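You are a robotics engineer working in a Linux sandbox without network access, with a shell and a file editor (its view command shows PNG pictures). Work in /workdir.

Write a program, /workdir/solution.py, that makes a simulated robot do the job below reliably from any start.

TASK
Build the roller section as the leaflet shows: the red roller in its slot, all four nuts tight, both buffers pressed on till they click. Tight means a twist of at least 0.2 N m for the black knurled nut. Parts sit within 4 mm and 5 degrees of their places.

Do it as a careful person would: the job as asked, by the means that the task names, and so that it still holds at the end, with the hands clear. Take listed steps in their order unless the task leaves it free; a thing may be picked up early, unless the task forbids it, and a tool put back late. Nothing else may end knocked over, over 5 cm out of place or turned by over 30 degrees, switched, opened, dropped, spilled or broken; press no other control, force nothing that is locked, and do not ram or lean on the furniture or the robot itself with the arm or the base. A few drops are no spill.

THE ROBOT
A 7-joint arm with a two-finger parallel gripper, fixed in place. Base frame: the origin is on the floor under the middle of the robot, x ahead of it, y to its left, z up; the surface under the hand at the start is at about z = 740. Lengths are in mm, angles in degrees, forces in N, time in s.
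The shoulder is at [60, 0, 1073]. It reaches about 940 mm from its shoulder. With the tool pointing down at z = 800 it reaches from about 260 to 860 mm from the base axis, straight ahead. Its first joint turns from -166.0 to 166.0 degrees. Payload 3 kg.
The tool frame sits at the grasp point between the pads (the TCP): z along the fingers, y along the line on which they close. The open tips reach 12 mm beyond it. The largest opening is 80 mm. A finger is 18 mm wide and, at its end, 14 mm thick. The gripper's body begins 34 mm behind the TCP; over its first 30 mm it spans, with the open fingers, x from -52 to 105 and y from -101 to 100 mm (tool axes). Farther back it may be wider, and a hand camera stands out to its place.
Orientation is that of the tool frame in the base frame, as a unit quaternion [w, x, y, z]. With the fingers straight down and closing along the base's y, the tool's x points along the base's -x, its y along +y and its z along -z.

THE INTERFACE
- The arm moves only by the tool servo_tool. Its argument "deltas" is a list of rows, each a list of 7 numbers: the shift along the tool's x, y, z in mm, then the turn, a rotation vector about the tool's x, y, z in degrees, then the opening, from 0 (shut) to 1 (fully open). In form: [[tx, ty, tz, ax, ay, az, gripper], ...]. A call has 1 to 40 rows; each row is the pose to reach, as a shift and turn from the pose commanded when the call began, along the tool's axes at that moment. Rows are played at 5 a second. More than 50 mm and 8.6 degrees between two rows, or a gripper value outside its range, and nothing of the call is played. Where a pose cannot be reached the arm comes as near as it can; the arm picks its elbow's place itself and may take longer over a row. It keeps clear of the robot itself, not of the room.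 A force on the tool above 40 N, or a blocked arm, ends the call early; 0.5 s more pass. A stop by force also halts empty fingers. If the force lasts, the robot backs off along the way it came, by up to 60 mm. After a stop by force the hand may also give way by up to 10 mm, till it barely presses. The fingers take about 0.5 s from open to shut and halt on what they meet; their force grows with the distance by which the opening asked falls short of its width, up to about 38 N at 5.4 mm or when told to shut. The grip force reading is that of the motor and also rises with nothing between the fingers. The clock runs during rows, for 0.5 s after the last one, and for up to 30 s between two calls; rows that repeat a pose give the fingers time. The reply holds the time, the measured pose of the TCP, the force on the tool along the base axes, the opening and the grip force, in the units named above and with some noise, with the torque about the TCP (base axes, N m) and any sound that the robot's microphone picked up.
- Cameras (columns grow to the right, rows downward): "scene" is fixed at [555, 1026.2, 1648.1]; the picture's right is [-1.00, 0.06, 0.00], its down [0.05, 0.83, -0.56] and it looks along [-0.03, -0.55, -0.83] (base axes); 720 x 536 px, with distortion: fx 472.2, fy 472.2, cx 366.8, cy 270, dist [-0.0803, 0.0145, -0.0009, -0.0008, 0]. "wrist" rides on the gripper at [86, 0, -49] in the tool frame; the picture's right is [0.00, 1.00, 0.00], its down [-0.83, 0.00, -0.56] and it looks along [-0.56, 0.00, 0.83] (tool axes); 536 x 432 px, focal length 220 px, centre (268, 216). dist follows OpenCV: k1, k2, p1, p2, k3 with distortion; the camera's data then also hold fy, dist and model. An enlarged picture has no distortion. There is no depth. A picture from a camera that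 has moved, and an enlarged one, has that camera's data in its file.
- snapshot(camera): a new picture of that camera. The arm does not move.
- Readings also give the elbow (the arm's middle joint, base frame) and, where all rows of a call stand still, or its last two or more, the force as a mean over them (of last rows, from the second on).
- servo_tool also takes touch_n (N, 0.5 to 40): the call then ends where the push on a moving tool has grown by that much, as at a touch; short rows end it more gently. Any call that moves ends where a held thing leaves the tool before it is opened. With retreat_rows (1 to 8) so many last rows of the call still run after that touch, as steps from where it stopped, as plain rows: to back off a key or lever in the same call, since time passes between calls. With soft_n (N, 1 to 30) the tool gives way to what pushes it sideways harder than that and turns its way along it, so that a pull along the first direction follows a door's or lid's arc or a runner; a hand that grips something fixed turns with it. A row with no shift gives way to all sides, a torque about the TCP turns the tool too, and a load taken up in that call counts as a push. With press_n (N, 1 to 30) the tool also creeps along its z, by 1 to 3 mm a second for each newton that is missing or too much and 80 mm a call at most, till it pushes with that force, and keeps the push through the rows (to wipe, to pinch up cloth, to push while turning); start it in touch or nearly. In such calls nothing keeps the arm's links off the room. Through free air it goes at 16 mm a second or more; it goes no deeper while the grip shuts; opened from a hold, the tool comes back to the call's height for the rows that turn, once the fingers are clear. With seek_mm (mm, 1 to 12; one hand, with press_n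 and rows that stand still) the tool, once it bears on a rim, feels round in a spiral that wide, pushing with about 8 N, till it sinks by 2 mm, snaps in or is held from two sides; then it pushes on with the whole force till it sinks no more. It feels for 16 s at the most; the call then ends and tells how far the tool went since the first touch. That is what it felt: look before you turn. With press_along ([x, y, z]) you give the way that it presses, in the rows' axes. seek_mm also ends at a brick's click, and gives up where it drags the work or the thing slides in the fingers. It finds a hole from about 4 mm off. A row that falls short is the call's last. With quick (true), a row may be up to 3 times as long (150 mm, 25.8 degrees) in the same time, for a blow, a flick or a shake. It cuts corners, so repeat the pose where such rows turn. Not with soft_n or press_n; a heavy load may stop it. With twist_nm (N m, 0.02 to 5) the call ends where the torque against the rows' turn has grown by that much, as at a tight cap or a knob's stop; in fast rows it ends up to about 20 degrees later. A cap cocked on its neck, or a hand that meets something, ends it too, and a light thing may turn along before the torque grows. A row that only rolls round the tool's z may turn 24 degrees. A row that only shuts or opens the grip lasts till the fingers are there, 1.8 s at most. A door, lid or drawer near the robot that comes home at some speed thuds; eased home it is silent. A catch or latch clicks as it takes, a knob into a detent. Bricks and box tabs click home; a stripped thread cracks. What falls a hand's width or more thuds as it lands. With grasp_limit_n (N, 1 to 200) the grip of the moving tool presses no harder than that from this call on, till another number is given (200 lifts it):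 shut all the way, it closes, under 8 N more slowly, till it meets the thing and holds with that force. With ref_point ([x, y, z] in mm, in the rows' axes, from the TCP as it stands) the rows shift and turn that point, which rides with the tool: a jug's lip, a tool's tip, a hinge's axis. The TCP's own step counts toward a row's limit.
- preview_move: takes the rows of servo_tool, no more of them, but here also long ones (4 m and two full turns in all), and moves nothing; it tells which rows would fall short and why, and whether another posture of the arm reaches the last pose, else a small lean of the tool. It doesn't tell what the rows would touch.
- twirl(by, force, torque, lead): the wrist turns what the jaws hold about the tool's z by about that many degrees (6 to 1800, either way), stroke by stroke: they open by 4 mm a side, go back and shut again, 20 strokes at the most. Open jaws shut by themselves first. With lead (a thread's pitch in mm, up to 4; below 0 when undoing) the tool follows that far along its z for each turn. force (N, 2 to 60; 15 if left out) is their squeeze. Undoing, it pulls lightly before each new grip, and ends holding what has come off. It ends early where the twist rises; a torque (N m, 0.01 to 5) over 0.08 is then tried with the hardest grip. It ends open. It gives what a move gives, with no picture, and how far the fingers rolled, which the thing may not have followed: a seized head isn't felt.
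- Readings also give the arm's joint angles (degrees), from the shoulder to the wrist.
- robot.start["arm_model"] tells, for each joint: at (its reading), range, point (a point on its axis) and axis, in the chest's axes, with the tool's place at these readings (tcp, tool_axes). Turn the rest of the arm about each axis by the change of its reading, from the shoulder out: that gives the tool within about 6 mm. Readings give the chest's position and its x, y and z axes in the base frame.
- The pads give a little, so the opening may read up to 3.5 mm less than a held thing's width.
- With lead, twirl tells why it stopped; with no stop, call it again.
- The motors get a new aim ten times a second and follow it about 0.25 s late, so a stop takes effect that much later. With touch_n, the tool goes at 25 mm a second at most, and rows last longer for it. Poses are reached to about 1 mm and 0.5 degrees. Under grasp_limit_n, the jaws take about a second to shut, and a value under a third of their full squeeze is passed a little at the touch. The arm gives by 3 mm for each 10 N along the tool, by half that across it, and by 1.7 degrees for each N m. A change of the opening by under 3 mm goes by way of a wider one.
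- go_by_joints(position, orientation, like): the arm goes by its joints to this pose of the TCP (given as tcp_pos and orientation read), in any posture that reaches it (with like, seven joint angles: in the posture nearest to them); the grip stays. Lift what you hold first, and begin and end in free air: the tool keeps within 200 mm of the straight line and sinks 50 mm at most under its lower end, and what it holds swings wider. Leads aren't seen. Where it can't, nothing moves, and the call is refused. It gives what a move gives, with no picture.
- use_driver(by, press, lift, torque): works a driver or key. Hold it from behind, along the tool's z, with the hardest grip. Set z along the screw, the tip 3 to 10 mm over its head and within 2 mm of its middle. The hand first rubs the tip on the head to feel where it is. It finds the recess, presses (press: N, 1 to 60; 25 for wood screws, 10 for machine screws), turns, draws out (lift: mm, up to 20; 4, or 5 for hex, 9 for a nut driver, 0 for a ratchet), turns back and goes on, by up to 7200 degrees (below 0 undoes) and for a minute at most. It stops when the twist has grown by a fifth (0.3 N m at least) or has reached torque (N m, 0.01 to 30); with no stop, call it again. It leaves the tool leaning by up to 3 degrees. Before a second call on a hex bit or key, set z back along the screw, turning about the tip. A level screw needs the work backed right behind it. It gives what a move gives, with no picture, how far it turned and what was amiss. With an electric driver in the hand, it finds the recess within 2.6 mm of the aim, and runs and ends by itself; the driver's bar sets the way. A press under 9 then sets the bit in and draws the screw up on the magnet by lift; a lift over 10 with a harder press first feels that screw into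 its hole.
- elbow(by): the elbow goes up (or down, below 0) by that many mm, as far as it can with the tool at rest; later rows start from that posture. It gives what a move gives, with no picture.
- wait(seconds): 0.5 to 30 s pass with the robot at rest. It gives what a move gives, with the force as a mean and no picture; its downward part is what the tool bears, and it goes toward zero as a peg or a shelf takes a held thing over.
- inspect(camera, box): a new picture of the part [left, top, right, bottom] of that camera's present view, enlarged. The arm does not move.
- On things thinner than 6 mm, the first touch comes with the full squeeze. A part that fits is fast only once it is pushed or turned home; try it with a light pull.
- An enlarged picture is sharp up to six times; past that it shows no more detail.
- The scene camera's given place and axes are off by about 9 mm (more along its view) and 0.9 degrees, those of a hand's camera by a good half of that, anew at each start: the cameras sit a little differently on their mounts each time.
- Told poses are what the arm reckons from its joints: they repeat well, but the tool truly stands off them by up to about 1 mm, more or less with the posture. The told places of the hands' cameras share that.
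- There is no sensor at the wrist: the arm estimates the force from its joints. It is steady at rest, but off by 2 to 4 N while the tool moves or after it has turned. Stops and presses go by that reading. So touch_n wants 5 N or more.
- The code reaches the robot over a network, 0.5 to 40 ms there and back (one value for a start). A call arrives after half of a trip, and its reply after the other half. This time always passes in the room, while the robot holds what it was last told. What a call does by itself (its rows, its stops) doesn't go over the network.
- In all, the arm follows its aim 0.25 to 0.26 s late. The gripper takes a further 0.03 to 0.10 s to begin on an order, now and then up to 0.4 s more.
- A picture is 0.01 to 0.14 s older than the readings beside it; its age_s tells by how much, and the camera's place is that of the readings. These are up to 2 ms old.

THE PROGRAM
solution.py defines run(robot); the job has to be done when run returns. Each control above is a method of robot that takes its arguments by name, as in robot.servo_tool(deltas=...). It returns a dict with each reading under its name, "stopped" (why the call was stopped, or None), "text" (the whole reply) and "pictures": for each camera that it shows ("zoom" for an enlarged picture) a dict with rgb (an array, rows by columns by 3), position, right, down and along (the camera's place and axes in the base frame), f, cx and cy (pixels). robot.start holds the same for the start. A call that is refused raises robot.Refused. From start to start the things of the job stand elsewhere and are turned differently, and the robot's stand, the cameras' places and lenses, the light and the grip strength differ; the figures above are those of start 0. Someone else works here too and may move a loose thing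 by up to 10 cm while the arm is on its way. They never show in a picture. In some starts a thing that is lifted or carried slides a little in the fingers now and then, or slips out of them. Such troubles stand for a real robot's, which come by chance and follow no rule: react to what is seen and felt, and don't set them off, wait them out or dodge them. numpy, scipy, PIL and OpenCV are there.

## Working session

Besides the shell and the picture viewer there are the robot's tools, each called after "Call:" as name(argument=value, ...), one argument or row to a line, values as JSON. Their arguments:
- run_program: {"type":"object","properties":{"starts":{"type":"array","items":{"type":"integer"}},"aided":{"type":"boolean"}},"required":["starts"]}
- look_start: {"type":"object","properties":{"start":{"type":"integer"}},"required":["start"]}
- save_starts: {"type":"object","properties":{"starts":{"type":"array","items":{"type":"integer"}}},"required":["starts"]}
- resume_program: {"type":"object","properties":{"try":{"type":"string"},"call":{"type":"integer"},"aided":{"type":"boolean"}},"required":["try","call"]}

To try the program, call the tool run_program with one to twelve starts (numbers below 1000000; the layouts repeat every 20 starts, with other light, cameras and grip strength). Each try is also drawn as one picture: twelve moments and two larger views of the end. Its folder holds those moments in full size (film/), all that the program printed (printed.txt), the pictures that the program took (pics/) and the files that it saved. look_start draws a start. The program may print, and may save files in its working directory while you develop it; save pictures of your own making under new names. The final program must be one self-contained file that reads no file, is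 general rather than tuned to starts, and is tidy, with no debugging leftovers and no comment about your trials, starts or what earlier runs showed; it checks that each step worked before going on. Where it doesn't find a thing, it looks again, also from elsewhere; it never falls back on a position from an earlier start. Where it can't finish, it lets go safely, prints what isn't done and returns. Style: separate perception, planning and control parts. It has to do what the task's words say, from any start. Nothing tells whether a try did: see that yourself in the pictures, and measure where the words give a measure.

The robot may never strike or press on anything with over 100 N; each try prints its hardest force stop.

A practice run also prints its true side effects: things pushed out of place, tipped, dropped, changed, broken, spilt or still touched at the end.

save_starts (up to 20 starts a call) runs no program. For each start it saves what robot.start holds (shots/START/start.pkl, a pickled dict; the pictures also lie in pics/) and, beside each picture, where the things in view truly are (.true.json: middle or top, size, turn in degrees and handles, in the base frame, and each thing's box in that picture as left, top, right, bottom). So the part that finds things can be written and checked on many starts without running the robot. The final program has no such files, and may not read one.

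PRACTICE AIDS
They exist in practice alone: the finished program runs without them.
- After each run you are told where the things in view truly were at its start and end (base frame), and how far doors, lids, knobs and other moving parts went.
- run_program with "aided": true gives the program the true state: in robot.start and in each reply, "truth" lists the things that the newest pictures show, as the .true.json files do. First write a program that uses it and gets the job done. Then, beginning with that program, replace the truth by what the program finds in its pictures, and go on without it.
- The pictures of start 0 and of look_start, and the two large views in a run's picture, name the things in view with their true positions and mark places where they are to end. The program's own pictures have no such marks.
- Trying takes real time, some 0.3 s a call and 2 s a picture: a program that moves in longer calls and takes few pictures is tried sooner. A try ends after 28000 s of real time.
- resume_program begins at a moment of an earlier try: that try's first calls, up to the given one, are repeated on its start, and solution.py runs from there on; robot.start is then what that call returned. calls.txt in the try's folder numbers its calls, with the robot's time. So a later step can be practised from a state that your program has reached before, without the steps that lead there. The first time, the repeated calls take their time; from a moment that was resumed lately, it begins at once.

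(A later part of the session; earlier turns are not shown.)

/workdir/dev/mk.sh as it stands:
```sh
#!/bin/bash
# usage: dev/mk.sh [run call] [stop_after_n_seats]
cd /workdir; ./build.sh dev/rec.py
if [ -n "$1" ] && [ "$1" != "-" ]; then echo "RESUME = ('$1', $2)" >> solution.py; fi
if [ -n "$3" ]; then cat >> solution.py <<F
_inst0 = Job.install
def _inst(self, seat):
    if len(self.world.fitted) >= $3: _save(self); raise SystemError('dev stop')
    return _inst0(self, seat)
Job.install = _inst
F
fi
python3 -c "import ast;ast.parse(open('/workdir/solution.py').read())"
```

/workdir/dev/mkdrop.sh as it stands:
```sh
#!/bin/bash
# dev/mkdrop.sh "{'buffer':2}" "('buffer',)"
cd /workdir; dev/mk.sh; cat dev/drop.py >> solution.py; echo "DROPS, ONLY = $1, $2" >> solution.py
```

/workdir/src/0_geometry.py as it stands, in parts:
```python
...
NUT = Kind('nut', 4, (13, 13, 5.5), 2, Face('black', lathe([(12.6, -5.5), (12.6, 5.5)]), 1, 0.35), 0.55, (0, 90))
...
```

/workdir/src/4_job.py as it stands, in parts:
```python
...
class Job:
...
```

Call:
run_program(
  starts=[21,22,23,24,25,26,27,28],
)

```text
start 21: the program ran to its end; ended at 286 s after 140 calls; force stops 0; side effects: none; picture: runs/031_start21/film.png
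truly, at the start (base frame, mm): grey drum roller middle [555.0, -428.0, 770.0], turned 90.0 degrees; grey drum roller middle [555.0, -292.0, 770.0], turned 90.0 degrees; grey drum roller middle [705.0, -464.0, 770.0], turned 90.0 degrees; red brake roller middle [555.0, -360.0, 770.0], turned 90.0 degrees; grey drum roller middle [705.0, -396.0, 770.0], turned 90.0 degrees; blue keeper bar middle [591.0, 23.0, 758.0], turned 87.0 degrees; blue keeper bar middle [535.0, 29.0, 758.0], turned 88.0 degrees; black knurled nut middle [754.0, 217.0, 753.0], turned 85.0 degrees; black knurled nut middle [729.0, 274.0, 753.0], turned 95.0 degrees; yellow end buffer middle [758.0, 325.0, 768.0], turned 81.0 degrees; black knurled nut middle [702.0, 206.0, 753.0], turned 91.0 degrees; black knurled nut middle [685.0, 260.0, 753.0], turned 90.0 degrees; yellow end buffer middle [692.0, 330.0, 768.0], turned 83.0 degrees; leaflet middle [392.0, -70.0, 873.0], turned 89.0 degrees
truly, at the end (base frame, mm): grey drum roller middle [555.0, -428.0, 770.0], turned 90.0 degrees; grey drum roller middle [555.0, -292.0, 770.0], turned 90.0 degrees; grey drum roller middle [705.0, -464.0, 770.0], turned 90.0 degrees; red brake roller middle [555.0, -360.0, 770.0], turned 90.0 degrees; grey drum roller middle [705.0, -396.0, 770.0], turned 90.0 degrees; blue keeper bar middle [591.0, 23.0, 758.0], turned 87.0 degrees; blue keeper bar middle [535.0, 29.0, 758.0], turned 88.0 degrees; black knurled nut middle [754.0, 217.0, 753.0], turned 85.0 degrees; black knurled nut middle [729.0, 274.0, 753.0], turned 95.0 degrees; yellow end buffer middle [726.0, 237.0, 760.0], turned 48.0 degrees; black knurled nut middle [702.0, 206.0, 753.0], turned 91.0 degrees; black knurled nut middle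 [685.0, 260.0, 753.0], turned 90.0 degrees; yellow end buffer middle [833.0, 140.0, 752.0], turned -60.0 degrees; leaflet middle [392.0, -70.0, 873.0], turned 89.0 degrees
DROP buffer 1 at [738. 212. 808.]
buffer 1: a move was stopped: harness
buffer 1: the buffer is not where it was
  found buffer frame [415.  13.  28.] axes up [0. 0. 1.] seen 0.99
DROP buffer 1 at [724. 128. 864.]
buffer 1: a move was stopped: harness
buffer 1: the buffer is not where it was
  found buffer frame [ 226. -128.   11.] axes up [ 0. -1.  0.] seen 0.97
buffer 1: the hand has no room to take the buffer
  found buffer frame [ 226. -128.   10.] axes up [-0. -1.  0.] seen 0.99
buffer 1: the hand has no room to take the buffer
buffer 1: the buffer is not where it was
buffer 1: the buffer is not where it was
Stopped: buffer 1 could not be fitted. Not done: buffer 1, buffer 2.
real time 309.248703956604

start 22: the program ran to its end; ended at 454 s after 228 calls; force stops 0; side effects: none; picture: runs/031_start22/film.png
truly, at the start (base frame, mm): grey drum roller middle [695.0, 90.0, 770.0], turned 135.0 degrees; grey drum roller middle [599.0, 186.0, 770.0], turned 135.0 degrees; grey drum roller middle [827.0, 170.0, 770.0], turned 135.0 degrees; red brake roller middle [647.0, 138.0, 770.0], turned 135.0 degrees; grey drum roller middle [779.0, 218.0, 770.0], turned 135.0 degrees; blue keeper bar middle [427.0, 415.0, 758.0], turned 130.0 degrees; blue keeper bar middle [393.0, 379.0, 758.0], turned 135.0 degrees; black knurled nut middle [381.0, 650.0, 753.0], turned 132.0 degrees; black knurled nut middle [354.0, 690.0, 753.0], turned 141.0 degrees; yellow end buffer middle [303.0, 749.0, 768.0], turned 134.0 degrees; black knurled nut middle [340.0, 629.0, 753.0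], turned 135.0 degrees; black knurled nut middle [301.0, 668.0, 753.0], turned 135.0 degrees; yellow end buffer middle [253.0, 695.0, 768.0], turned 133.0 degrees; leaflet middle [333.0, 219.0, 873.0], turned 134.0 degrees
truly, at the end (base frame, mm): grey drum roller middle [695.0, 90.0, 770.0], turned 135.0 degrees; grey drum roller middle [599.0, 186.0, 770.0], turned 135.0 degrees; grey drum roller middle [827.0, 170.0, 770.0], turned 135.0 degrees; red brake roller middle [647.0, 138.0, 770.0], turned 135.0 degrees; grey drum roller middle [779.0, 218.0, 770.0], turned 135.0 degrees; blue keeper bar middle [427.0, 415.0, 758.0], turned 130.0 degrees; blue keeper bar middle [393.0, 379.0, 758.0], turned 135.0 degrees; black knurled nut middle [381.0, 655.0, 753.0], turned 129.0 degrees; black knurled nut middle [354.0, 690.0, 753.0], turned 141.0 degrees; yellow end buffer middle [400.0, 615.0, 752.0], turned 135.0 degrees; black knurled nut middle [342.0, 629.0, 753.0], turned 135.0 degrees; black knurled nut middle [301.0, 668.0, 753.0], turned 135.0 degrees; yellow end buffer middle [421.0, 602.0, 810.0], turned 135.0 degrees; leaflet middle [333.0, 219.0, 873.0], turned 134.0 degrees
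DROP buffer 1 at [322. 726. 804.]
buffer 1: a move was stopped: harness
  found buffer frame [384. -37.  32.] axes up [-0.  0.  1.] seen 1.00
DROP buffer 1 at [421. 603. 864.]
buffer 1: a move was stopped: harness
  found buffer frame [251. -17.   3.] axes up [0.4  0.29 0.87] seen 0.66
buffer 1: the hand has no room to take the buffer
  found buffer frame [397.  34.  28.] axes up [-0. -0.  1.] seen 0.99
DROP buffer 1 at [382. 624. 848.]
buffer 1: a move was stopped: harness
  found buffer frame [268.  -3.  28.] axes up [0. 0. 1.] seen 0.98
buffer 2: the hand has no room to take the buffer
buffer 2: the hand has no room to take the buffer
buffer 2: the hand has no room to take the buffer
buffer 2: the hand has no room to take the buffer
buffer 2: the hand has no room to take the buffer
buffer 2: the hand has no room to take the buffer
buffer 2: the hand has no room to take the buffer
buffer 2: the hand has no room to take the buffer
Stopped: buffer 2 could not be fitted. Not done: buffer 2.
real time 449.0703275203705

start 23: the program ran to its end; ended at 399 s after 187 calls; force stops 0; side effects: none; picture: runs/031_start23/film.png
truly, at the start (base frame, mm): grey drum roller middle [695.0, 90.0, 770.0], turned 135.0 degrees; grey drum roller middle [599.0, 186.0, 770.0], turned 135.0 degrees; grey drum roller middle [827.0, 170.0, 770.0], turned 135.0 degrees; red brake roller middle [647.0, 138.0, 770.0], turned 135.0 degrees; grey drum roller middle [779.0, 218.0, 770.0], turned 135.0 degrees; blue keeper bar middle [436.0, 429.0, 758.0], turned 135.0 degrees; blue keeper bar middle [387.0, 369.0, 758.0], turned 135.0 degrees; black knurled nut middle [383.0, 671.0, 753.0], turned 135.0 degrees; black knurled nut middle [359.0, 709.0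, 753.0], turned 135.0 degrees; yellow end buffer middle [320.0, 747.0, 768.0], turned 132.0 degrees; black knurled nut middle [337.0, 612.0, 753.0], turned 137.0 degrees; black knurled nut middle [294.0, 684.0, 753.0], turned 136.0 degrees; yellow end buffer middle [273.0, 730.0, 768.0], turned 131.0 degrees; leaflet middle [297.0, 271.0, 873.0], turned 134.0 degrees
truly, at the end (base frame, mm): grey drum roller middle [695.0, 90.0, 770.0], turned 135.0 degrees; grey drum roller middle [599.0, 186.0, 770.0], turned 135.0 degrees; grey drum roller middle [827.0, 170.0, 770.0], turned 135.0 degrees; red brake roller middle [647.0, 138.0, 770.0], turned 135.0 degrees; grey drum roller middle [779.0, 218.0, 770.0], turned 135.0 degrees; blue keeper bar middle [436.0, 429.0, 758.0], turned 135.0 degrees; blue keeper bar middle [387.0, 369.0, 758.0], turned 135.0 degrees; black knurled nut middle [381.0, 672.0, 753.0], turned 137.0 degrees; black knurled nut middle [359.0, 709.0, 753.0], turned 135.0 degrees; yellow end buffer middle [667.0, 863.0, 752.0], turned -137.0 degrees; black knurled nut middle [337.0, 612.0, 753.0], turned 137.0 degrees; black knurled nut middle [294.0, 684.0, 753.0], turned 136.0 degrees; yellow end buffer middle [422.0, 602.0, 810.0], turned 133.0 degrees; leaflet middle [297.0, 271.0, 873.0], turned 134.0 degrees
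DROP buffer 1 at [415. 613. 855.]
buffer 1: a move was stopped: harness
  found buffer frame [240. -23.  22.] axes up [-0. -0.  1.] seen 1.00
DROP buffer 1 at [414. 613. 855.]
buffer 1: a move was stopped: harness
  found buffer frame [409.  -4.  28.] axes up [0. 0. 1.] seen 1.00
DROP buffer 1 at [358. 658. 807.]
buffer 1: a move was stopped: harness
  found buffer frame [311. -10.  29.] axes up [0. 0. 1.] seen 1.00
buffer 2: no loose buffer is in sight
buffer 2: no loose buffer is in sight
buffer 2: no loose buffer is in sight
buffer 2: no loose buffer is in sight
buffer 2: no loose buffer is in sight
buffer 2: no loose buffer is in sight
buffer 2: no loose buffer is in sight
buffer 2: no loose buffer is in sight
Stopped: buffer 2 could not be fitted. Not done: buffer 2.
real time 432.2528729438782

start 24: the program ran to its end; ended at 301 s after 147 calls; force stops 0; side effects: none; picture: runs/031_start24/film.png
truly, at the start (base frame, mm): grey drum roller middle [695.0, 90.0, 770.0], turned 135.0 degrees; grey drum roller middle [599.0, 186.0, 770.0], turned 135.0 degrees; grey drum roller middle [827.0, 170.0, 770.0], turned 135.0 degrees; red brake roller middle [647.0, 138.0, 770.0], turned 135.0 degrees; grey drum roller middle [779.0, 218.0, 770.0], turned 135.0 degrees; blue keeper bar middle [417.0, 445.0, 758.0], turned 132.0 degrees; blue keeper bar middle [361.0, 390.0, 758.0], turned 132.0 degrees; black knurled nut middle [383.0, 671.0, 753.0], turned 135.0 degrees; black knurled nut middle [341.0, 695.0, 753.0], turned 124.0 degrees; yellow end buffer middle [320.0, 748.0, 768.0], turned 138.0 degrees; black knurled nut middle [355.0, 623.0, 753.0], turned 135.0 degrees; black knurled nut middle [301.0, 668.0, 753.0], turned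 135.0 degrees; yellow end buffer middle [272.0, 717.0, 768.0], turned 136.0 degrees; leaflet middle [340.0, 220.0, 873.0], turned 135.0 degrees
truly, at the end (base frame, mm): grey drum roller middle [695.0, 90.0, 770.0], turned 135.0 degrees; grey drum roller middle [599.0, 186.0, 770.0], turned 135.0 degrees; grey drum roller middle [827.0, 170.0, 770.0], turned 135.0 degrees; red brake roller middle [647.0, 138.0, 770.0], turned 135.0 degrees; grey drum roller middle [779.0, 218.0, 770.0], turned 135.0 degrees; blue keeper bar middle [417.0, 445.0, 758.0], turned 132.0 degrees; blue keeper bar middle [361.0, 390.0, 758.0], turned 132.0 degrees; black knurled nut middle [382.0, 672.0, 753.0], turned 134.0 degrees; black knurled nut middle [341.0, 695.0, 753.0], turned 124.0 degrees; yellow end buffer middle [401.0, 639.0, 757.0], turned -175.0 degrees; black knurled nut middle [355.0, 623.0, 753.0], turned 135.0 degrees; black knurled nut middle [301.0, 668.0, 753.0], turned 135.0 degrees; yellow end buffer middle [503.0, 525.0, 758.0], turned 33.0 degrees; leaflet middle [340.0, 220.0, 873.0], turned 135.0 degrees
DROP buffer 1 at [421. 604. 855.]
buffer 1: a move was stopped: harness
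  found buffer frame [400.   6.  27.] axes up [0. 0. 1.] seen 1.00
DROP buffer 1 at [421. 603. 864.]
buffer 1: a move was stopped: harness
  found buffer frame [213. -19.  71.] axes up [0. 0. 1.] seen 0.96
DROP buffer 1 at [421. 603. 852.]
buffer 1: a move was stopped: harness
  found buffer frame [101. -22.  18.] axes up [0. 1. 0.] seen 0.88
buffer 1: the hand has no room to take the buffer
  found buffer frame [101. -22.  17.] axes up [-0.  1. -0.] seen 0.91
buffer 1: the hand has no room to take the buffer
buffer 1: the buffer is not where it was
  found buffer frame [101. -22.  18.] axes up [-0.  1. -0.] seen 0.89
buffer 1: the hand has no room to take the buffer
  found buffer frame [101. -22.  18.] axes up [0. 1. 0.] seen 0.90
buffer 1: the hand has no room to take the buffer
Stopped: buffer 1 could not be fitted. Not done: buffer 1, buffer 2.
real time 331.35896015167236

start 25: the program ran to its end; ended at 421 s after 208 calls; force stops 0; side effects: none; picture: runs/031_start25/film.png
truly, at the start (base frame, mm): grey drum roller middle [695.0, 90.0, 770.0], turned 135.0 degrees; grey drum roller middle [599.0, 186.0, 770.0], turned 135.0 degrees; grey drum roller middle [827.0, 170.0, 770.0], turned 135.0 degrees; red brake roller middle [647.0, 138.0, 770.0], turned 135.0 degrees; grey drum roller middle [779.0, 218.0, 770.0], turned 135.0 degrees; blue keeper bar middle [436.0, 417.0, 758.0], turned 138.0 degrees; blue keeper bar middle [393.0, 373.0, 758.0], turned 135.0 degrees; black knurled nut middle [383.0, 671.0, 753.0], turned 135.0 degrees; black knurled nut middle [337.0, 727.0, 753.0], turned 131.0 degrees; yellow end buffer middle [289.0, 743.0, 768.0], turned 131.0 degrees; black knurled nut middle [340.0, 629.0, 753.0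], turned 135.0 degrees; black knurled nut middle [301.0, 668.0, 753.0], turned 135.0 degrees; yellow end buffer middle [274.0, 700.0, 768.0], turned 139.0 degrees; leaflet middle [340.0, 220.0, 873.0], turned 135.0 degrees
truly, at the end (base frame, mm): grey drum roller middle [695.0, 90.0, 770.0], turned 135.0 degrees; grey drum roller middle [599.0, 186.0, 770.0], turned 135.0 degrees; grey drum roller middle [827.0, 170.0, 770.0], turned 135.0 degrees; red brake roller middle [647.0, 138.0, 770.0], turned 135.0 degrees; grey drum roller middle [779.0, 218.0, 770.0], turned 135.0 degrees; blue keeper bar middle [436.0, 417.0, 758.0], turned 138.0 degrees; blue keeper bar middle [393.0, 373.0, 758.0], turned 135.0 degrees; black knurled nut middle [383.0, 671.0, 753.0], turned 135.0 degrees; black knurled nut middle [337.0, 727.0, 753.0], turned 131.0 degrees; yellow end buffer middle [334.0, 658.0, 760.0], turned 117.0 degrees; black knurled nut middle [341.0, 628.0, 753.0], turned 134.0 degrees; black knurled nut middle [299.0, 669.0, 753.0], turned 133.0 degrees; yellow end buffer middle [422.0, 602.0, 810.0], turned 143.0 degrees; leaflet middle [340.0, 220.0, 873.0], turned 135.0 degrees
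DROP buffer 1 at [320. 711. 811.]
buffer 1: a move was stopped: harness
  found buffer frame [375. -24.  30.] axes up [0. 0. 1.] seen 0.99
DROP buffer 1 at [371. 656. 811.]
buffer 1: a move was stopped: harness
  found buffer frame [386.  16.  29.] axes up [0. 0. 1.] seen 1.00
DROP buffer 1 at [385. 627. 847.]
buffer 1: a move was stopped: harness
  found buffer frame [265. -10.  29.] axes up [0. 0. 1.] seen 0.99
buffer 2: the hand has no room to take the buffer
buffer 2: the hand has no room to take the buffer
buffer 2: the hand has no room to take the buffer
buffer 2: the hand has no room to take the buffer
buffer 2: the hand has no room to take the buffer
buffer 2: the hand has no room to take the buffer
buffer 2: the hand has no room to take the buffer
buffer 2: the hand has no room to take the buffer
Stopped: buffer 2 could not be fitted. Not done: buffer 2.
real time 410.58207416534424

start 26: the program ran to its end; ended at 297 s after 148 calls; force stops 0; side effects: none; picture: runs/031_start26/film.png
truly, at the start (base frame, mm): grey drum roller middle [695.0, 90.0, 770.0], turned 135.0 degrees; grey drum roller middle [599.0, 186.0, 770.0], turned 135.0 degrees; grey drum roller middle [827.0, 170.0, 770.0], turned 135.0 degrees; red brake roller middle [647.0, 138.0, 770.0], turned 135.0 degrees; grey drum roller middle [779.0, 218.0, 770.0], turned 135.0 degrees; blue keeper bar middle [430.0, 416.0, 758.0], turned 135.0 degrees; blue keeper bar middle [391.0, 377.0, 758.0], turned 135.0 degrees; black knurled nut middle [386.0, 687.0, 753.0], turned 133.0 degrees; black knurled nut middle [332.0, 723.0, 753.0], turned 133.0 degrees; yellow end buffer middle [290.0, 757.0, 768.0], turned 135.0 degrees; black knurled nut middle [357.0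, 629.0, 753.0], turned 130.0 degrees; black knurled nut middle [315.0, 651.0, 753.0], turned 145.0 degrees; yellow end buffer middle [258.0, 693.0, 768.0], turned 149.0 degrees; leaflet middle [304.0, 253.0, 873.0], turned 137.0 degrees
truly, at the end (base frame, mm): grey drum roller middle [695.0, 90.0, 770.0], turned 135.0 degrees; grey drum roller middle [599.0, 186.0, 770.0], turned 135.0 degrees; grey drum roller middle [827.0, 170.0, 770.0], turned 135.0 degrees; red brake roller middle [647.0, 138.0, 770.0], turned 135.0 degrees; grey drum roller middle [779.0, 218.0, 770.0], turned 135.0 degrees; blue keeper bar middle [430.0, 416.0, 758.0], turned 135.0 degrees; blue keeper bar middle [391.0, 377.0, 758.0], turned 135.0 degrees; black knurled nut middle [386.0, 687.0, 753.0], turned 133.0 degrees; black knurled nut middle [332.0, 723.0, 753.0], turned 133.0 degrees; yellow end buffer middle [352.0, 572.0, 752.0], turned -48.0 degrees; black knurled nut middle [356.0, 629.0, 753.0], turned 131.0 degrees; black knurled nut middle [315.0, 651.0, 753.0], turned 145.0 degrees; yellow end buffer middle [550.0, 832.0, 752.0], turned 62.0 degrees; leaflet middle [304.0, 253.0, 873.0], turned 137.0 degrees
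DROP buffer 1 at [384. 646. 833.]
buffer 1: a move was stopped: harness
  found buffer frame [393.  33.  28.] axes up [0. 0. 1.] seen 0.98
DROP buffer 1 at [419. 604. 855.]
buffer 1: a move was stopped: harness
buffer 1: the buffer is not where it was
  found buffer frame [248. -57.  13.] axes up [-0.24  0.34  0.91] seen 0.57
DROP buffer 1 at [424. 656. 797.]
buffer 1: a move was stopped: harness
buffer 1: the buffer is not where it was
buffer 1: the buffer is not where it was
buffer 1: the buffer is not where it was
buffer 1: the buffer is not where it was
Stopped: buffer 1 could not be fitted. Not done: buffer 1, buffer 2.
real time 334.4673035144806

start 27: the program ran to its end; ended at 426 s after 211 calls; force stops 0; side effects: none; picture: runs/031_start27/film.png
truly, at the start (base frame, mm): grey drum roller middle [555.0, -428.0, 770.0], turned 90.0 degrees; grey drum roller middle [555.0, -292.0, 770.0], turned 90.0 degrees; grey drum roller middle [705.0, -464.0, 770.0], turned 90.0 degrees; red brake roller middle [555.0, -360.0, 770.0], turned 90.0 degrees; grey drum roller middle [705.0, -396.0, 770.0], turned 90.0 degrees; blue keeper bar middle [589.0, -9.0, 758.0], turned 90.0 degrees; blue keeper bar middle [513.0, 21.0, 744.0], turned 91.0 degrees; black knurled nut middle [728.0, 214.0, 753.0], turned 95.0 degrees; black knurled nut middle [745.0, 260.0, 753.0], turned 90.0 degrees; yellow end buffer middle [759.0, 325.0, 768.0], turned 90.0 degrees; black knurled nut middle [685.0, 204.0, 753.0], turned 90.0 degrees; black knurled nut middle [685.0, 260.0, 753.0], turned 90.0 degrees; yellow end buffer middle [698.0, 306.0, 768.0], turned 112.0 degrees; leaflet middle [388.0, -67.0, 873.0], turned 90.0 degrees
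truly, at the end (base frame, mm): grey drum roller middle [555.0, -428.0, 770.0], turned 90.0 degrees; grey drum roller middle [555.0, -292.0, 770.0], turned 90.0 degrees; grey drum roller middle [705.0, -464.0, 770.0], turned 90.0 degrees; red brake roller middle [555.0, -360.0, 770.0], turned 90.0 degrees; grey drum roller middle [705.0, -396.0, 770.0], turned 90.0 degrees; blue keeper bar middle [589.0, -9.0, 758.0], turned 90.0 degrees; blue keeper bar middle [513.0, 21.0, 744.0], turned 91.0 degrees; black knurled nut middle [728.0, 214.0, 753.0], turned 95.0 degrees; black knurled nut middle [745.0, 260.0, 753.0], turned 90.0 degrees; yellow end buffer middle [824.0, 425.0, 752.0], turned 80.0 degrees; black knurled nut middle [685.0, 204.0, 753.0], turned 90.0 degrees; black knurled nut middle [685.0, 260.0, 753.0], turned 90.0 degrees; yellow end buffer middle [724.0, 128.0, 810.0], turned 112.0 degrees; leaflet middle [388.0, -67.0, 873.0], turned 90.0 degrees
DROP buffer 1 at [758. 321. 803.]
buffer 1: a move was stopped: harness
  found buffer frame [408. -53.  30.] axes up [0. 0. 1.] seen 0.99
DROP buffer 1 at [756. 309. 803.]
buffer 1: a move was stopped: harness
  found buffer frame [381. -42.  26.] axes up [ 0. -0.  1.] seen 0.99
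DROP buffer 1 at [744. 267. 807.]
buffer 1: a move was stopped: harness
  found buffer frame [391.   7.  29.] axes up [0. 0. 1.] seen 1.00
buffer 2: the hand has no room to take the buffer
buffer 2: the hand has no room to take the buffer
buffer 2: the buffer is not where it was
buffer 2: the hand has no room to take the buffer
buffer 2: the buffer is not where it was
buffer 2: the hand has no room to take the buffer
buffer 2: the buffer is not where it was
buffer 2: the hand has no room to take the buffer
Stopped: buffer 2 could not be fitted. Not done: buffer 2.
real time 418.60392332077026

start 28: the program ran to its end; ended at 305 s after 150 calls; force stops 0; side effects: none; picture: runs/031_start28/film.png
truly, at the start (base frame, mm): grey drum roller middle [695.0, 90.0, 770.0], turned 135.0 degrees; grey drum roller middle [599.0, 186.0, 770.0], turned 135.0 degrees; grey drum roller middle [827.0, 170.0, 770.0], turned 135.0 degrees; red brake roller middle [647.0, 138.0, 770.0], turned 135.0 degrees; grey drum roller middle [779.0, 218.0, 770.0], turned 135.0 degrees; blue keeper bar middle [422.0, 417.0, 758.0], turned 132.0 degrees; blue keeper bar middle [392.0, 369.0, 758.0], turned 136.0 degrees; black knurled nut middle [368.0, 661.0, 753.0], turned 129.0 degrees; black knurled nut middle [343.0, 711.0, 753.0], turned 135.0 degrees; yellow end buffer middle [297.0, 729.0, 768.0], turned 138.0 degrees; black knurled nut middle [336.0, 613.0, 753.0], turned 129.0 degrees; black knurled nut middle [315.0, 679.0, 753.0], turned 137.0 degrees; yellow end buffer middle [261.0, 708.0, 768.0], turned 135.0 degrees; leaflet middle [297.0, 258.0, 873.0], turned 134.0 degrees
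truly, at the end (base frame, mm): grey drum roller middle [695.0, 90.0, 770.0], turned 135.0 degrees; grey drum roller middle [599.0, 186.0, 770.0], turned 135.0 degrees; grey drum roller middle [827.0, 170.0, 770.0], turned 135.0 degrees; red brake roller middle [647.0, 138.0, 770.0], turned 135.0 degrees; grey drum roller middle [779.0, 218.0, 770.0], turned 135.0 degrees; blue keeper bar middle [422.0, 417.0, 758.0], turned 132.0 degrees; blue keeper bar middle [392.0, 369.0, 758.0], turned 136.0 degrees; black knurled nut middle [368.0, 661.0, 753.0], turned 129.0 degrees; black knurled nut middle [343.0, 711.0, 753.0], turned 135.0 degrees; yellow end buffer middle [284.0, 678.0, 760.0], turned 125.0 degrees; black knurled nut middle [336.0, 613.0, 753.0], turned 129.0 degrees; black knurled nut middle [322.0, 680.0, 753.0], turned 138.0 degrees; yellow end buffer middle [12.0, 565.0, 752.0], turned 11.0 degrees; leaflet middle [297.0, 258.0, 873.0], turned 134.0 degrees
DROP buffer 1 at [308. 719. 807.]
buffer 1: a move was stopped: harness
  found buffer frame [402.  20.  28.] axes up [0. 0. 1.] seen 0.93
DROP buffer 1 at [323. 668. 807.]
buffer 1: a move was stopped: harness
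  found buffer frame [369.  33.  13.] axes up [0.42 0.02 0.91] seen 0.58
buffer 1: the buffer is not where it was
  found buffer frame [476. 298.  11.] axes up [-0.  1. -0.] seen 0.97
buffer 1: the hand has no room to take the buffer
buffer 1: the buffer is not where it was
  found buffer frame [476. 298.  11.] axes up [0. 1. 0.] seen 0.97
buffer 1: the hand has no room to take the buffer
buffer 1: the buffer is not where it was
  found buffer frame [476. 298.  10.] axes up [-0.  1. -0.] seen 0.98
buffer 1: the hand has no room to take the buffer
Stopped: buffer 1 could not be fitted. Not done: buffer 1, buffer 2.
real time 324.066339969635
```

```bash
cd /workdir; cat >> dev/drop.py <<'E'
def _skip(self, seat):
    if seat.kind is NUT: self.world.fitted.append(seat.part); seat.part.pose = seat.pose
    else: _check0(self, seat)
_check0 = Job.check
Job.tighten, Job.check = (lambda self, seat: None), _skip
ATTEMPTS = 6
E
dev/mkdrop.sh "{'roller':1}" "('roller',)"; grep -l "left the tool" runs/0[12]*/trace.txt | while read f; do echo $f $(grep -c "^   #" $f); grep "^[a-z]* [0-9]: .*left the tool" $f | cut -c1-12 | paste -s; done; ls -d runs/02[07]* runs/019* | wc -l
```

```text
1761 solution.py
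runs/020_start42/trace.txt 523
roller 4: a 	roller 4: a 
runs/027_start44/trace.txt 606
buffer 1: a 
runs/027_start58/trace.txt 631
roller 2: a 	roller 4: a 
runs/027_start60/trace.txt 587
roller 1: a 	nut 1: a mov
29
```

Call:
run_program(
  starts=[21,22,23,24,25,26,27,28],
)

```text
start 21: the program ran to its end; ended at 288 s after 146 calls; force stops 0; side effects: none; picture: runs/032_start21/film.png
truly, at the start (base frame, mm): grey drum roller middle [555.0, -428.0, 770.0], turned 90.0 degrees; grey drum roller middle [555.0, -292.0, 770.0], turned 90.0 degrees; grey drum roller middle [705.0, -464.0, 770.0], turned 90.0 degrees; red brake roller middle [555.0, -360.0, 770.0], turned 90.0 degrees; grey drum roller middle [705.0, -396.0, 770.0], turned 90.0 degrees; blue keeper bar middle [591.0, 23.0, 758.0], turned 87.0 degrees; blue keeper bar middle [535.0, 29.0, 758.0], turned 88.0 degrees; black knurled nut middle [754.0, 217.0, 753.0], turned 85.0 degrees; black knurled nut middle [729.0, 274.0, 753.0], turned 95.0 degrees; yellow end buffer middle [758.0, 325.0, 768.0], turned 81.0 degrees; black knurled nut middle [702.0, 206.0, 753.0], turned 91.0 degrees; black knurled nut middle [685.0, 260.0, 753.0], turned 90.0 degrees; yellow end buffer middle [692.0, 330.0, 768.0], turned 83.0 degrees; leaflet middle [392.0, -70.0, 873.0], turned 89.0 degrees
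truly, at the end (base frame, mm): grey drum roller middle [555.0, -428.0, 770.0], turned 90.0 degrees; grey drum roller middle [555.0, -292.0, 770.0], turned 90.0 degrees; grey drum roller middle [706.0, -213.0, 782.0], turned 90.0 degrees; red brake roller middle [555.0, -360.0, 770.0], turned 90.0 degrees; grey drum roller middle [705.0, -263.0, 790.0], turned 90.0 degrees; blue keeper bar middle [591.0, 23.0, 758.0], turned 87.0 degrees; blue keeper bar middle [535.0, 29.0, 758.0], turned 88.0 degrees; black knurled nut middle [754.0, 217.0, 753.0], turned 85.0 degrees; black knurled nut middle [729.0, 274.0, 753.0], turned 95.0 degrees; yellow end buffer middle [758.0, 325.0, 768.0], turned 81.0 degrees; black knurled nut middle [702.0, 206.0, 753.0], turned 91.0 degrees; black knurled nut middle [685.0, 260.0, 753.0], turned 90.0 degrees; yellow end buffer middle [692.0, 330.0, 768.0], turned 83.0 degrees; leaflet middle [392.0, -70.0, 873.0], turned 89.0 degrees
DROP roller 1 at [ 705. -271.  857.]
roller 1: a move was stopped: harness
  found grey roller frame [-224.   -0.   30.] axes up [0. 0. 1.] seen 0.84
DROP roller 2 at [ 704. -207.  861.]
roller 2: a move was stopped: harness
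roller 2: the grey roller is not where it was
roller 2: the grey roller is not where it was
roller 2: the grey roller is not where it was
roller 2: the grey roller is not where it was
roller 2: the grey roller is not where it was
Stopped: roller 2 could not be fitted. Not done: roller 2, roller 3, roller 4, roller 5.
real time 276.86151480674744

start 22: the program ran to its end; ended at 281 s after 143 calls; force stops 0; side effects: none; picture: runs/032_start22/film.png
truly, at the start (base frame, mm): grey drum roller middle [695.0, 90.0, 770.0], turned 135.0 degrees; grey drum roller middle [599.0, 186.0, 770.0], turned 135.0 degrees; grey drum roller middle [827.0, 170.0, 770.0], turned 135.0 degrees; red brake roller middle [647.0, 138.0, 770.0], turned 135.0 degrees; grey drum roller middle [779.0, 218.0, 770.0], turned 135.0 degrees; blue keeper bar middle [427.0, 415.0, 758.0], turned 130.0 degrees; blue keeper bar middle [393.0, 379.0, 758.0], turned 135.0 degrees; black knurled nut middle [381.0, 650.0, 753.0], turned 132.0 degrees; black knurled nut middle [354.0, 690.0, 753.0], turned 141.0 degrees; yellow end buffer middle [303.0, 749.0, 768.0], turned 134.0 degrees; black knurled nut middle [340.0, 629.0, 753.0], turned 135.0 degrees; black knurled nut middle [301.0, 668.0, 753.0], turned 135.0 degrees; yellow end buffer middle [253.0, 695.0, 768.0], turned 133.0 degrees; leaflet middle [333.0, 219.0, 873.0], turned 134.0 degrees
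truly, at the end (base frame, mm): grey drum roller middle [695.0, 90.0, 770.0], turned 135.0 degrees; grey drum roller middle [599.0, 186.0, 770.0], turned 135.0 degrees; grey drum roller middle [649.0, 348.0, 782.0], turned 135.0 degrees; red brake roller middle [647.0, 138.0, 770.0], turned 135.0 degrees; grey drum roller middle [587.0, 396.0, 770.0], turned -129.0 degrees; blue keeper bar middle [427.0, 415.0, 758.0], turned 130.0 degrees; blue keeper bar middle [393.0, 379.0, 758.0], turned 135.0 degrees; black knurled nut middle [381.0, 650.0, 753.0], turned 132.0 degrees; black knurled nut middle [354.0, 690.0, 753.0], turned 141.0 degrees; yellow end buffer middle [303.0, 749.0, 768.0], turned 134.0 degrees; black knurled nut middle [340.0, 629.0, 753.0], turned 135.0 degrees; black knurled nut middle [301.0, 668.0, 753.0], turned 135.0 degrees; yellow end buffer middle [253.0, 695.0, 768.0], turned 133.0 degrees; leaflet middle [333.0, 219.0, 873.0], turned 134.0 degrees
DROP roller 1 at [649. 349. 848.]
roller 1: a move was stopped: harness
  found grey roller frame [-122.   -0.   50.] axes up [-0. -0.  1.] seen 0.95
DROP roller 2 at [624. 373. 856.]
roller 2: a move was stopped: harness
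  found grey roller frame [-51.  10.  32.] axes up [-0. -0.  1.] seen 0.48
roller 2: the hand has no room to take the grey roller
  found grey roller frame [-50.  10.  31.] axes up [0. 0. 1.] seen 0.64
roller 2: the hand has no room to take the grey roller
  found grey roller frame [-50.  10.  30.] axes up [0. 0. 1.] seen 0.48
roller 2: the hand has no room to take the grey roller
  found grey roller frame [-50.  10.  30.] axes up [-0. -0.  1.] seen 0.66
roller 2: the hand has no room to take the grey roller
  found grey roller frame [-51.  10.  31.] axes up [0. 0. 1.] seen 0.55
roller 2: the hand has no room to take the grey roller
Stopped: roller 2 could not be fitted. Not done: roller 2, roller 3, roller 4, roller 5.
real time 262.5156810283661

start 23: the program ran to its end; ended at 499 s after 257 calls; force stops 0; side effects: none; picture: runs/032_start23/film.png
truly, at the start (base frame, mm): grey drum roller middle [695.0, 90.0, 770.0], turned 135.0 degrees; grey drum roller middle [599.0, 186.0, 770.0], turned 135.0 degrees; grey drum roller middle [827.0, 170.0, 770.0], turned 135.0 degrees; red brake roller middle [647.0, 138.0, 770.0], turned 135.0 degrees; grey drum roller middle [779.0, 218.0, 770.0], turned 135.0 degrees; blue keeper bar middle [436.0, 429.0, 758.0], turned 135.0 degrees; blue keeper bar middle [387.0, 369.0, 758.0], turned 135.0 degrees; black knurled nut middle [383.0, 671.0, 753.0], turned 135.0 degrees; black knurled nut middle [359.0, 709.0, 753.0], turned 135.0 degrees; yellow end buffer middle [320.0, 747.0, 768.0], turned 132.0 degrees; black knurled nut middle [337.0, 612.0, 753.0], turned 137.0 degrees; black knurled nut middle [294.0, 684.0, 753.0], turned 136.0 degrees; yellow end buffer middle [273.0, 730.0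, 768.0], turned 131.0 degrees; leaflet middle [297.0, 271.0, 873.0], turned 134.0 degrees
truly, at the end (base frame, mm): grey drum roller middle [469.0, 529.0, 782.0], turned -45.0 degrees; grey drum roller middle [559.0, 438.0, 782.0], turned 135.0 degrees; grey drum roller middle [604.0, 393.0, 782.0], turned 135.0 degrees; red brake roller middle [513.0, 483.0, 782.0], turned 135.0 degrees; grey drum roller middle [650.0, 348.0, 782.0], turned 135.0 degrees; blue keeper bar middle [432.0, 432.0, 758.0], turned 135.0 degrees; blue keeper bar middle [387.0, 369.0, 758.0], turned 135.0 degrees; black knurled nut middle [383.0, 671.0, 753.0], turned 135.0 degrees; black knurled nut middle [359.0, 709.0, 753.0], turned 135.0 degrees; yellow end buffer middle [320.0, 747.0, 768.0], turned 132.0 degrees; black knurled nut middle [337.0, 612.0, 753.0], turned 137.0 degrees; black knurled nut middle [294.0, 684.0, 753.0], turned 136.0 degrees; yellow end buffer middle [273.0, 730.0, 768.0], turned 131.0 degrees; leaflet middle [297.0, 271.0, 873.0], turned 134.0 degrees
DROP roller 1 at [722. 275. 841.]
roller 1: a move was stopped: harness
  found grey roller frame [-311.    0.   32.] axes up [-0.  0.  1.] seen 0.72
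DROP roller 2 at [604. 393. 849.]
roller 2: a move was stopped: harness
roller 2: the grey roller is not where it was
  found grey roller frame [-64.  -0.  43.] axes up [-0. -0.  1.] seen 0.83
DROP roller 3 at [608. 313. 860.]
roller 3: a move was stopped: harness
  found grey roller frame [-207.  151.   30.] axes up [-0. -0.  1.] seen 0.70
DROP roller 4 at [514. 484. 848.]
roller 4: a move was stopped: harness
  found red roller frame [66.  0. 51.] axes up [0. 0. 1.] seen 0.95
roller 5: the grey roller is not where it was
DROP roller 5 at [601. 270. 824.]
roller 5: a move was stopped: harness
  found grey roller frame [-155.   82.   25.] axes up [0. 0. 1.] seen 0.81
The roller section is built.
real time 411.8484525680542

start 24: the program ran to its end; ended at 563 s after 286 calls; force stops 0; side effects: none; picture: runs/032_start24/film.png
truly, at the start (base frame, mm): grey drum roller middle [695.0, 90.0, 770.0], turned 135.0 degrees; grey drum roller middle [599.0, 186.0, 770.0], turned 135.0 degrees; grey drum roller middle [827.0, 170.0, 770.0], turned 135.0 degrees; red brake roller middle [647.0, 138.0, 770.0], turned 135.0 degrees; grey drum roller middle [779.0, 218.0, 770.0], turned 135.0 degrees; blue keeper bar middle [417.0, 445.0, 758.0], turned 132.0 degrees; blue keeper bar middle [361.0, 390.0, 758.0], turned 132.0 degrees; black knurled nut middle [383.0, 671.0, 753.0], turned 135.0 degrees; black knurled nut middle [341.0, 695.0, 753.0], turned 124.0 degrees; yellow end buffer middle [320.0, 748.0, 768.0], turned 138.0 degrees; black knurled nut middle [355.0, 623.0, 753.0], turned 135.0 degrees; black knurled nut middle [301.0, 668.0, 753.0], turned 135.0 degrees; yellow end buffer middle [272.0, 717.0, 768.0], turned 136.0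 degrees; leaflet middle [340.0, 220.0, 873.0], turned 135.0 degrees
truly, at the end (base frame, mm): grey drum roller middle [559.0, 439.0, 782.0], turned 135.0 degrees; grey drum roller middle [566.0, 284.0, 764.0], turned -48.0 degrees; grey drum roller middle [604.0, 394.0, 782.0], turned 135.0 degrees; red brake roller middle [514.0, 483.0, 782.0], turned -45.0 degrees; grey drum roller middle [649.0, 348.0, 782.0], turned 135.0 degrees; blue keeper bar middle [414.0, 448.0, 758.0], turned 132.0 degrees; blue keeper bar middle [361.0, 390.0, 758.0], turned 132.0 degrees; black knurled nut middle [383.0, 671.0, 753.0], turned 135.0 degrees; black knurled nut middle [341.0, 695.0, 753.0], turned 124.0 degrees; yellow end buffer middle [320.0, 748.0, 768.0], turned 138.0 degrees; black knurled nut middle [355.0, 623.0, 753.0], turned 135.0 degrees; black knurled nut middle [301.0, 668.0, 753.0], turned 135.0 degrees; yellow end buffer middle [272.0, 717.0, 768.0], turned 136.0 degrees; leaflet middle [340.0, 220.0, 873.0], turned 135.0 degrees
DROP roller 1 at [688. 308. 856.]
roller 1: a move was stopped: harness
roller 1: the grey roller is not where it was
  found grey roller frame [-205.   -0.   47.] axes up [ 0.01 -0.17  0.98] seen 0.88
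DROP roller 2 at [604. 394. 847.]
roller 2: the grey roller has left the fingers
  found grey roller frame [-64.  -0.  41.] axes up [-0. -0.  1.] seen 0.86
roller 2: the hand has no room to take the grey roller
  found grey roller frame [-65.  -0.  41.] axes up [-0.  0.  1.] seen 0.82
DROP roller 3 at [587. 256. 823.]
roller 3: a move was stopped: harness
  found grey roller frame [-343.  150.   29.] axes up [ 0. -0.  1.] seen 0.69
DROP roller 4 at [588. 290. 853.]
roller 4: a move was stopped: harness
  found red roller frame [-184.   92.   41.] axes up [-0.   -0.21  0.98] seen 0.96
roller 5: the hand has no room to take the grey roller
roller 5: the hand has no room to take the grey roller
roller 5: the hand has no room to take the grey roller
roller 5: the hand has no room to take the grey roller
roller 5: the hand has no room to take the grey roller
roller 5: the hand has no room to take the grey roller
Stopped: roller 5 could not be fitted. Not done: roller 5.
real time 463.92970085144043

start 25: the program ran to its end; ended at 530 s after 272 calls; force stops 0; side effects: none; picture: runs/032_start25/film.png
truly, at the start (base frame, mm): grey drum roller middle [695.0, 90.0, 770.0], turned 135.0 degrees; grey drum roller middle [599.0, 186.0, 770.0], turned 135.0 degrees; grey drum roller middle [827.0, 170.0, 770.0], turned 135.0 degrees; red brake roller middle [647.0, 138.0, 770.0], turned 135.0 degrees; grey drum roller middle [779.0, 218.0, 770.0], turned 135.0 degrees; blue keeper bar middle [436.0, 417.0, 758.0], turned 138.0 degrees; blue keeper bar middle [393.0, 373.0, 758.0], turned 135.0 degrees; black knurled nut middle [383.0, 671.0, 753.0], turned 135.0 degrees; black knurled nut middle [337.0, 727.0, 753.0], turned 131.0 degrees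; yellow end buffer middle [289.0, 743.0, 768.0], turned 131.0 degrees; black knurled nut middle [340.0, 629.0, 753.0], turned 135.0 degrees; black knurled nut middle [301.0, 668.0, 753.0], turned 135.0 degrees; yellow end buffer middle [274.0, 700.0, 768.0], turned 139.0 degrees; leaflet middle [340.0, 220.0, 873.0], turned 135.0 degrees
truly, at the end (base frame, mm): grey drum roller middle [694.0, 89.0, 770.0], turned 135.0 degrees; grey drum roller middle [547.0, 454.0, 770.0], turned -118.0 degrees; grey drum roller middle [604.0, 393.0, 782.0], turned 135.0 degrees; red brake roller middle [647.0, 138.0, 770.0], turned 135.0 degrees; grey drum roller middle [650.0, 348.0, 782.0], turned 135.0 degrees; blue keeper bar middle [436.0, 417.0, 758.0], turned 138.0 degrees; blue keeper bar middle [393.0, 373.0, 758.0], turned 135.0 degrees; black knurled nut middle [383.0, 671.0, 753.0], turned 135.0 degrees; black knurled nut middle [337.0, 727.0, 753.0], turned 131.0 degrees; yellow end buffer middle [289.0, 743.0, 768.0], turned 131.0 degrees; black knurled nut middle [340.0, 629.0, 753.0], turned 135.0 degrees; black knurled nut middle [301.0, 668.0, 753.0], turned 135.0 degrees; yellow end buffer middle [274.0, 700.0, 768.0], turned 139.0 degrees; leaflet middle [340.0, 220.0, 873.0], turned 135.0 degrees
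DROP roller 1 at [669. 328. 853.]
roller 1: a move was stopped: harness
  found grey roller frame [-379.   -0.   31.] axes up [ 0. -0.  1.] seen 0.93
roller 1: something is in the way over the place of roller 1
  found grey roller frame [-379.    0.   32.] axes up [ 0. -0.  1.] seen 0.90
roller 1: something is in the way over the place of roller 1
  found grey roller frame [-128.   -1.   42.] axes up [-0. -0.  1.] seen 0.95
roller 2: a move was stopped: stopped in row 8: the held thing left the tool; the commanded pose is now the measured one
DROP roller 2 at [771. 226. 813.]
  found grey roller frame [-379.   -1.   31.] axes up [ 0. -0.  1.] seen 0.91
roller 2: the grey roller cannot be made out in the fingers
  found grey roller frame [-379.   -2.   31.] axes up [ 0. -0.  1.] seen 0.91
DROP roller 3 at [561. 425. 845.]
roller 3: a move was stopped: harness
  found grey roller frame [-343.  150.   31.] axes up [0. 0. 1.] seen 0.80
roller 3: roller 3 did not go down into its place
roller 3: roller 3 did not go down into its place
roller 3: roller 3 did not go down into its place
roller 3: roller 3 did not go down into its place
roller 3: roller 3 did not go down into its place
Stopped: roller 3 could not be fitted. Not done: roller 3, roller 4, roller 5.
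real time 436.7410514354706

start 26: the program ran to its end; ended at 460 s after 238 calls; force stops 0; side effects: none; picture: runs/032_start26/film.png
truly, at the start (base frame, mm): grey drum roller middle [695.0, 90.0, 770.0], turned 135.0 degrees; grey drum roller middle [599.0, 186.0, 770.0], turned 135.0 degrees; grey drum roller middle [827.0, 170.0, 770.0], turned 135.0 degrees; red brake roller middle [647.0, 138.0, 770.0], turned 135.0 degrees; grey drum roller middle [779.0, 218.0, 770.0], turned 135.0 degrees; blue keeper bar middle [430.0, 416.0, 758.0], turned 135.0 degrees; blue keeper bar middle [391.0, 377.0, 758.0], turned 135.0 degrees; black knurled nut middle [386.0, 687.0, 753.0], turned 133.0 degrees; black knurled nut middle [332.0, 723.0, 753.0], turned 133.0 degrees; yellow end buffer middle [290.0, 757.0, 768.0], turned 135.0 degrees; black knurled nut middle [357.0, 629.0, 753.0], turned 130.0 degrees; black knurled nut middle [315.0, 651.0, 753.0], turned 145.0 degrees; yellow end buffer middle [258.0, 693.0, 768.0], turned 149.0 degrees; leaflet middle [304.0, 253.0, 873.0], turned 137.0 degrees
truly, at the end (base frame, mm): grey drum roller middle [559.0, 438.0, 782.0], turned 135.0 degrees; grey drum roller middle [468.0, 529.0, 782.0], turned -45.0 degrees; grey drum roller middle [604.0, 394.0, 782.0], turned -45.0 degrees; red brake roller middle [513.0, 483.0, 782.0], turned -45.0 degrees; grey drum roller middle [650.0, 348.0, 782.0], turned 135.0 degrees; blue keeper bar middle [429.0, 415.0, 758.0], turned 136.0 degrees; blue keeper bar middle [385.0, 373.0, 758.0], turned 130.0 degrees; black knurled nut middle [386.0, 687.0, 753.0], turned 133.0 degrees; black knurled nut middle [332.0, 723.0, 753.0],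 turned 133.0 degrees; yellow end buffer middle [290.0, 757.0, 768.0], turned 135.0 degrees; black knurled nut middle [357.0, 629.0, 753.0], turned 130.0 degrees; black knurled nut middle [315.0, 651.0, 753.0], turned 145.0 degrees; yellow end buffer middle [258.0, 693.0, 768.0], turned 149.0 degrees; leaflet middle [304.0, 253.0, 873.0], turned 137.0 degrees
DROP roller 1 at [769. 228. 812.]
roller 1: a move was stopped: harness
  found grey roller frame [-311.    0.   31.] axes up [0. 0. 1.] seen 0.86
DROP roller 2 at [756. 240. 812.]
roller 2: a move was stopped: harness
  found grey roller frame [-250.   -2.   25.] axes up [0. 0. 1.] seen 0.70
DROP roller 3 at [570. 364. 861.]
roller 3: a move was stopped: harness
  found grey roller frame [-343.  150.   31.] axes up [0. 0. 1.] seen 0.75
DROP roller 4 at [642. 151. 813.]
roller 4: a move was stopped: harness
  found red roller frame [-343.  147.   30.] axes up [-0. -0.  1.] seen 0.96
DROP roller 5 at [522. 326. 829.]
roller 5: a move was stopped: harness
  found grey roller frame [-82. 136.  39.] axes up [0.02 0.28 0.96] seen 0.82
The roller section is built.
real time 402.7557489871979

start 27: the program ran to its end; ended at 388 s after 189 calls; force stops 0; side effects: none; picture: runs/032_start27/film.png
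truly, at the start (base frame, mm): grey drum roller middle [555.0, -428.0, 770.0], turned 90.0 degrees; grey drum roller middle [555.0, -292.0, 770.0], turned 90.0 degrees; grey drum roller middle [705.0, -464.0, 770.0], turned 90.0 degrees; red brake roller middle [555.0, -360.0, 770.0], turned 90.0 degrees; grey drum roller middle [705.0, -396.0, 770.0], turned 90.0 degrees; blue keeper bar middle [589.0, -9.0, 758.0], turned 90.0 degrees; blue keeper bar middle [513.0, 21.0, 744.0], turned 91.0 degrees; black knurled nut middle [728.0, 214.0, 753.0], turned 95.0 degrees; black knurled nut middle [745.0, 260.0, 753.0], turned 90.0 degrees; yellow end buffer middle [759.0, 325.0, 768.0], turned 90.0 degrees; black knurled nut middle [685.0, 204.0, 753.0], turned 90.0 degrees; black knurled nut middle [685.0, 260.0, 753.0], turned 90.0 degrees; yellow end buffer middle [698.0, 306.0, 768.0], turned 112.0 degrees; leaflet middle [388.0, -67.0, 873.0], turned 90.0 degrees
truly, at the end (base frame, mm): grey drum roller middle [616.0, -278.0, 764.0], turned -13.0 degrees; grey drum roller middle [705.0, -149.0, 782.0], turned 90.0 degrees; grey drum roller middle [705.0, -280.0, 790.0], turned 91.0 degrees; red brake roller middle [555.0, -360.0, 770.0], turned 90.0 degrees; grey drum roller middle [705.0, -213.0, 782.0], turned 90.0 degrees; blue keeper bar middle [593.0, -8.0, 758.0], turned 87.0 degrees; blue keeper bar middle [513.0, 21.0, 744.0], turned 91.0 degrees; black knurled nut middle [728.0, 214.0, 753.0], turned 95.0 degrees; black knurled nut middle [745.0, 260.0, 753.0], turned 90.0 degrees; yellow end buffer middle [759.0, 325.0, 768.0], turned 90.0 degrees; black knurled nut middle [685.0, 204.0, 753.0], turned 90.0 degrees; black knurled nut middle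 [685.0, 260.0, 753.0], turned 90.0 degrees; yellow end buffer middle [698.0, 306.0, 768.0], turned 112.0 degrees; leaflet middle [388.0, -67.0, 873.0], turned 90.0 degrees
DROP roller 1 at [ 705. -213.  849.]
roller 1: a move was stopped: harness
  found grey roller frame [-128.   -0.   42.] axes up [ 0. -0.  1.] seen 0.94
DROP roller 2 at [ 705. -269.  857.]
roller 2: a move was stopped: harness
  found grey roller frame [-195.    0.   50.] axes up [ 0. -0.  1.] seen 0.94
roller 2: the hand has no room to take the grey roller
  found grey roller frame [-207.  150.   30.] axes up [-0.  0.  1.] seen 0.64
DROP roller 3 at [ 657. -195.  860.]
roller 3: a move was stopped: harness
  found grey roller frame [-195.    0.   50.] axes up [ 0. -0.  1.] seen 0.97
roller 3: the hand has no room to take the grey roller
roller 3: the grey roller is not where it was
  found grey roller frame [-195.    0.   50.] axes up [0. 0. 1.] seen 0.96
roller 3: the hand has no room to take the grey roller
roller 3: the grey roller is not where it was
roller 3: the grey roller is not where it was
Stopped: roller 3 could not be fitted. Not done: roller 3, roller 4, roller 5.
real time 379.3000452518463

start 28: the program ran to its end; ended at 500 s after 255 calls; force stops 0; side effects: none; picture: runs/032_start28/film.png
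truly, at the start (base frame, mm): grey drum roller middle [695.0, 90.0, 770.0], turned 135.0 degrees; grey drum roller middle [599.0, 186.0, 770.0], turned 135.0 degrees; grey drum roller middle [827.0, 170.0, 770.0], turned 135.0 degrees; red brake roller middle [647.0, 138.0, 770.0], turned 135.0 degrees; grey drum roller middle [779.0, 218.0, 770.0], turned 135.0 degrees; blue keeper bar middle [422.0, 417.0, 758.0], turned 132.0 degrees; blue keeper bar middle [392.0, 369.0, 758.0], turned 136.0 degrees; black knurled nut middle [368.0, 661.0, 753.0], turned 129.0 degrees; black knurled nut middle [343.0, 711.0, 753.0], turned 135.0 degrees; yellow end buffer middle [297.0, 729.0, 768.0], turned 138.0 degrees; black knurled nut middle [336.0, 613.0, 753.0], turned 129.0 degrees; black knurled nut middle [315.0, 679.0, 753.0], turned 137.0 degrees; yellow end buffer middle [261.0, 708.0, 768.0], turned 135.0 degrees; leaflet middle [297.0, 258.0, 873.0], turned 134.0 degrees
truly, at the end (base frame, mm): grey drum roller middle [469.0, 529.0, 782.0], turned -45.0 degrees; grey drum roller middle [559.0, 439.0, 782.0], turned 135.0 degrees; grey drum roller middle [604.0, 394.0, 782.0], turned 135.0 degrees; red brake roller middle [514.0, 484.0, 782.0], turned 135.0 degrees; grey drum roller middle [649.0, 348.0, 782.0], turned 135.0 degrees; blue keeper bar middle [418.0, 417.0, 758.0], turned 128.0 degrees; blue keeper bar middle [382.0, 379.0, 758.0], turned 135.0 degrees; black knurled nut middle [368.0, 661.0, 753.0], turned 129.0 degrees; black knurled nut middle [343.0, 711.0, 753.0], turned 135.0 degrees; yellow end buffer middle [297.0, 729.0, 768.0], turned 138.0 degrees; black knurled nut middle [336.0, 613.0, 753.0], turned 129.0 degrees; black knurled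 nut middle [315.0, 679.0, 753.0], turned 137.0 degrees; yellow end buffer middle [261.0, 708.0, 768.0], turned 135.0 degrees; leaflet middle [297.0, 258.0, 873.0], turned 134.0 degrees
DROP roller 1 at [776. 221. 813.]
roller 1: a move was stopped: harness
  found grey roller frame [-311.   -5.   32.] axes up [ 0. -0.  1.] seen 0.88
DROP roller 2 at [604. 393. 847.]
roller 2: the grey roller has left the fingers
  found grey roller frame [-64.   0.  43.] axes up [ 0. -0.  1.] seen 0.89
DROP roller 3 at [619. 285. 861.]
roller 3: a move was stopped: harness
roller 3: the grey roller is not where it was
  found grey roller frame [-207.  151.   31.] axes up [-0. -0.  1.] seen 0.71
DROP roller 4 at [557. 373. 860.]
roller 4: a move was stopped: harness
  found red roller frame [-115.   86.   25.] axes up [-0.  0.  1.] seen 0.94
DROP roller 5 at [549. 227. 812.]
roller 5: a move was stopped: harness
  found grey roller frame [-141.  168.   25.] axes up [ 0. -0.  1.] seen 0.72
The roller section is built.
real time 430.165500164032
```

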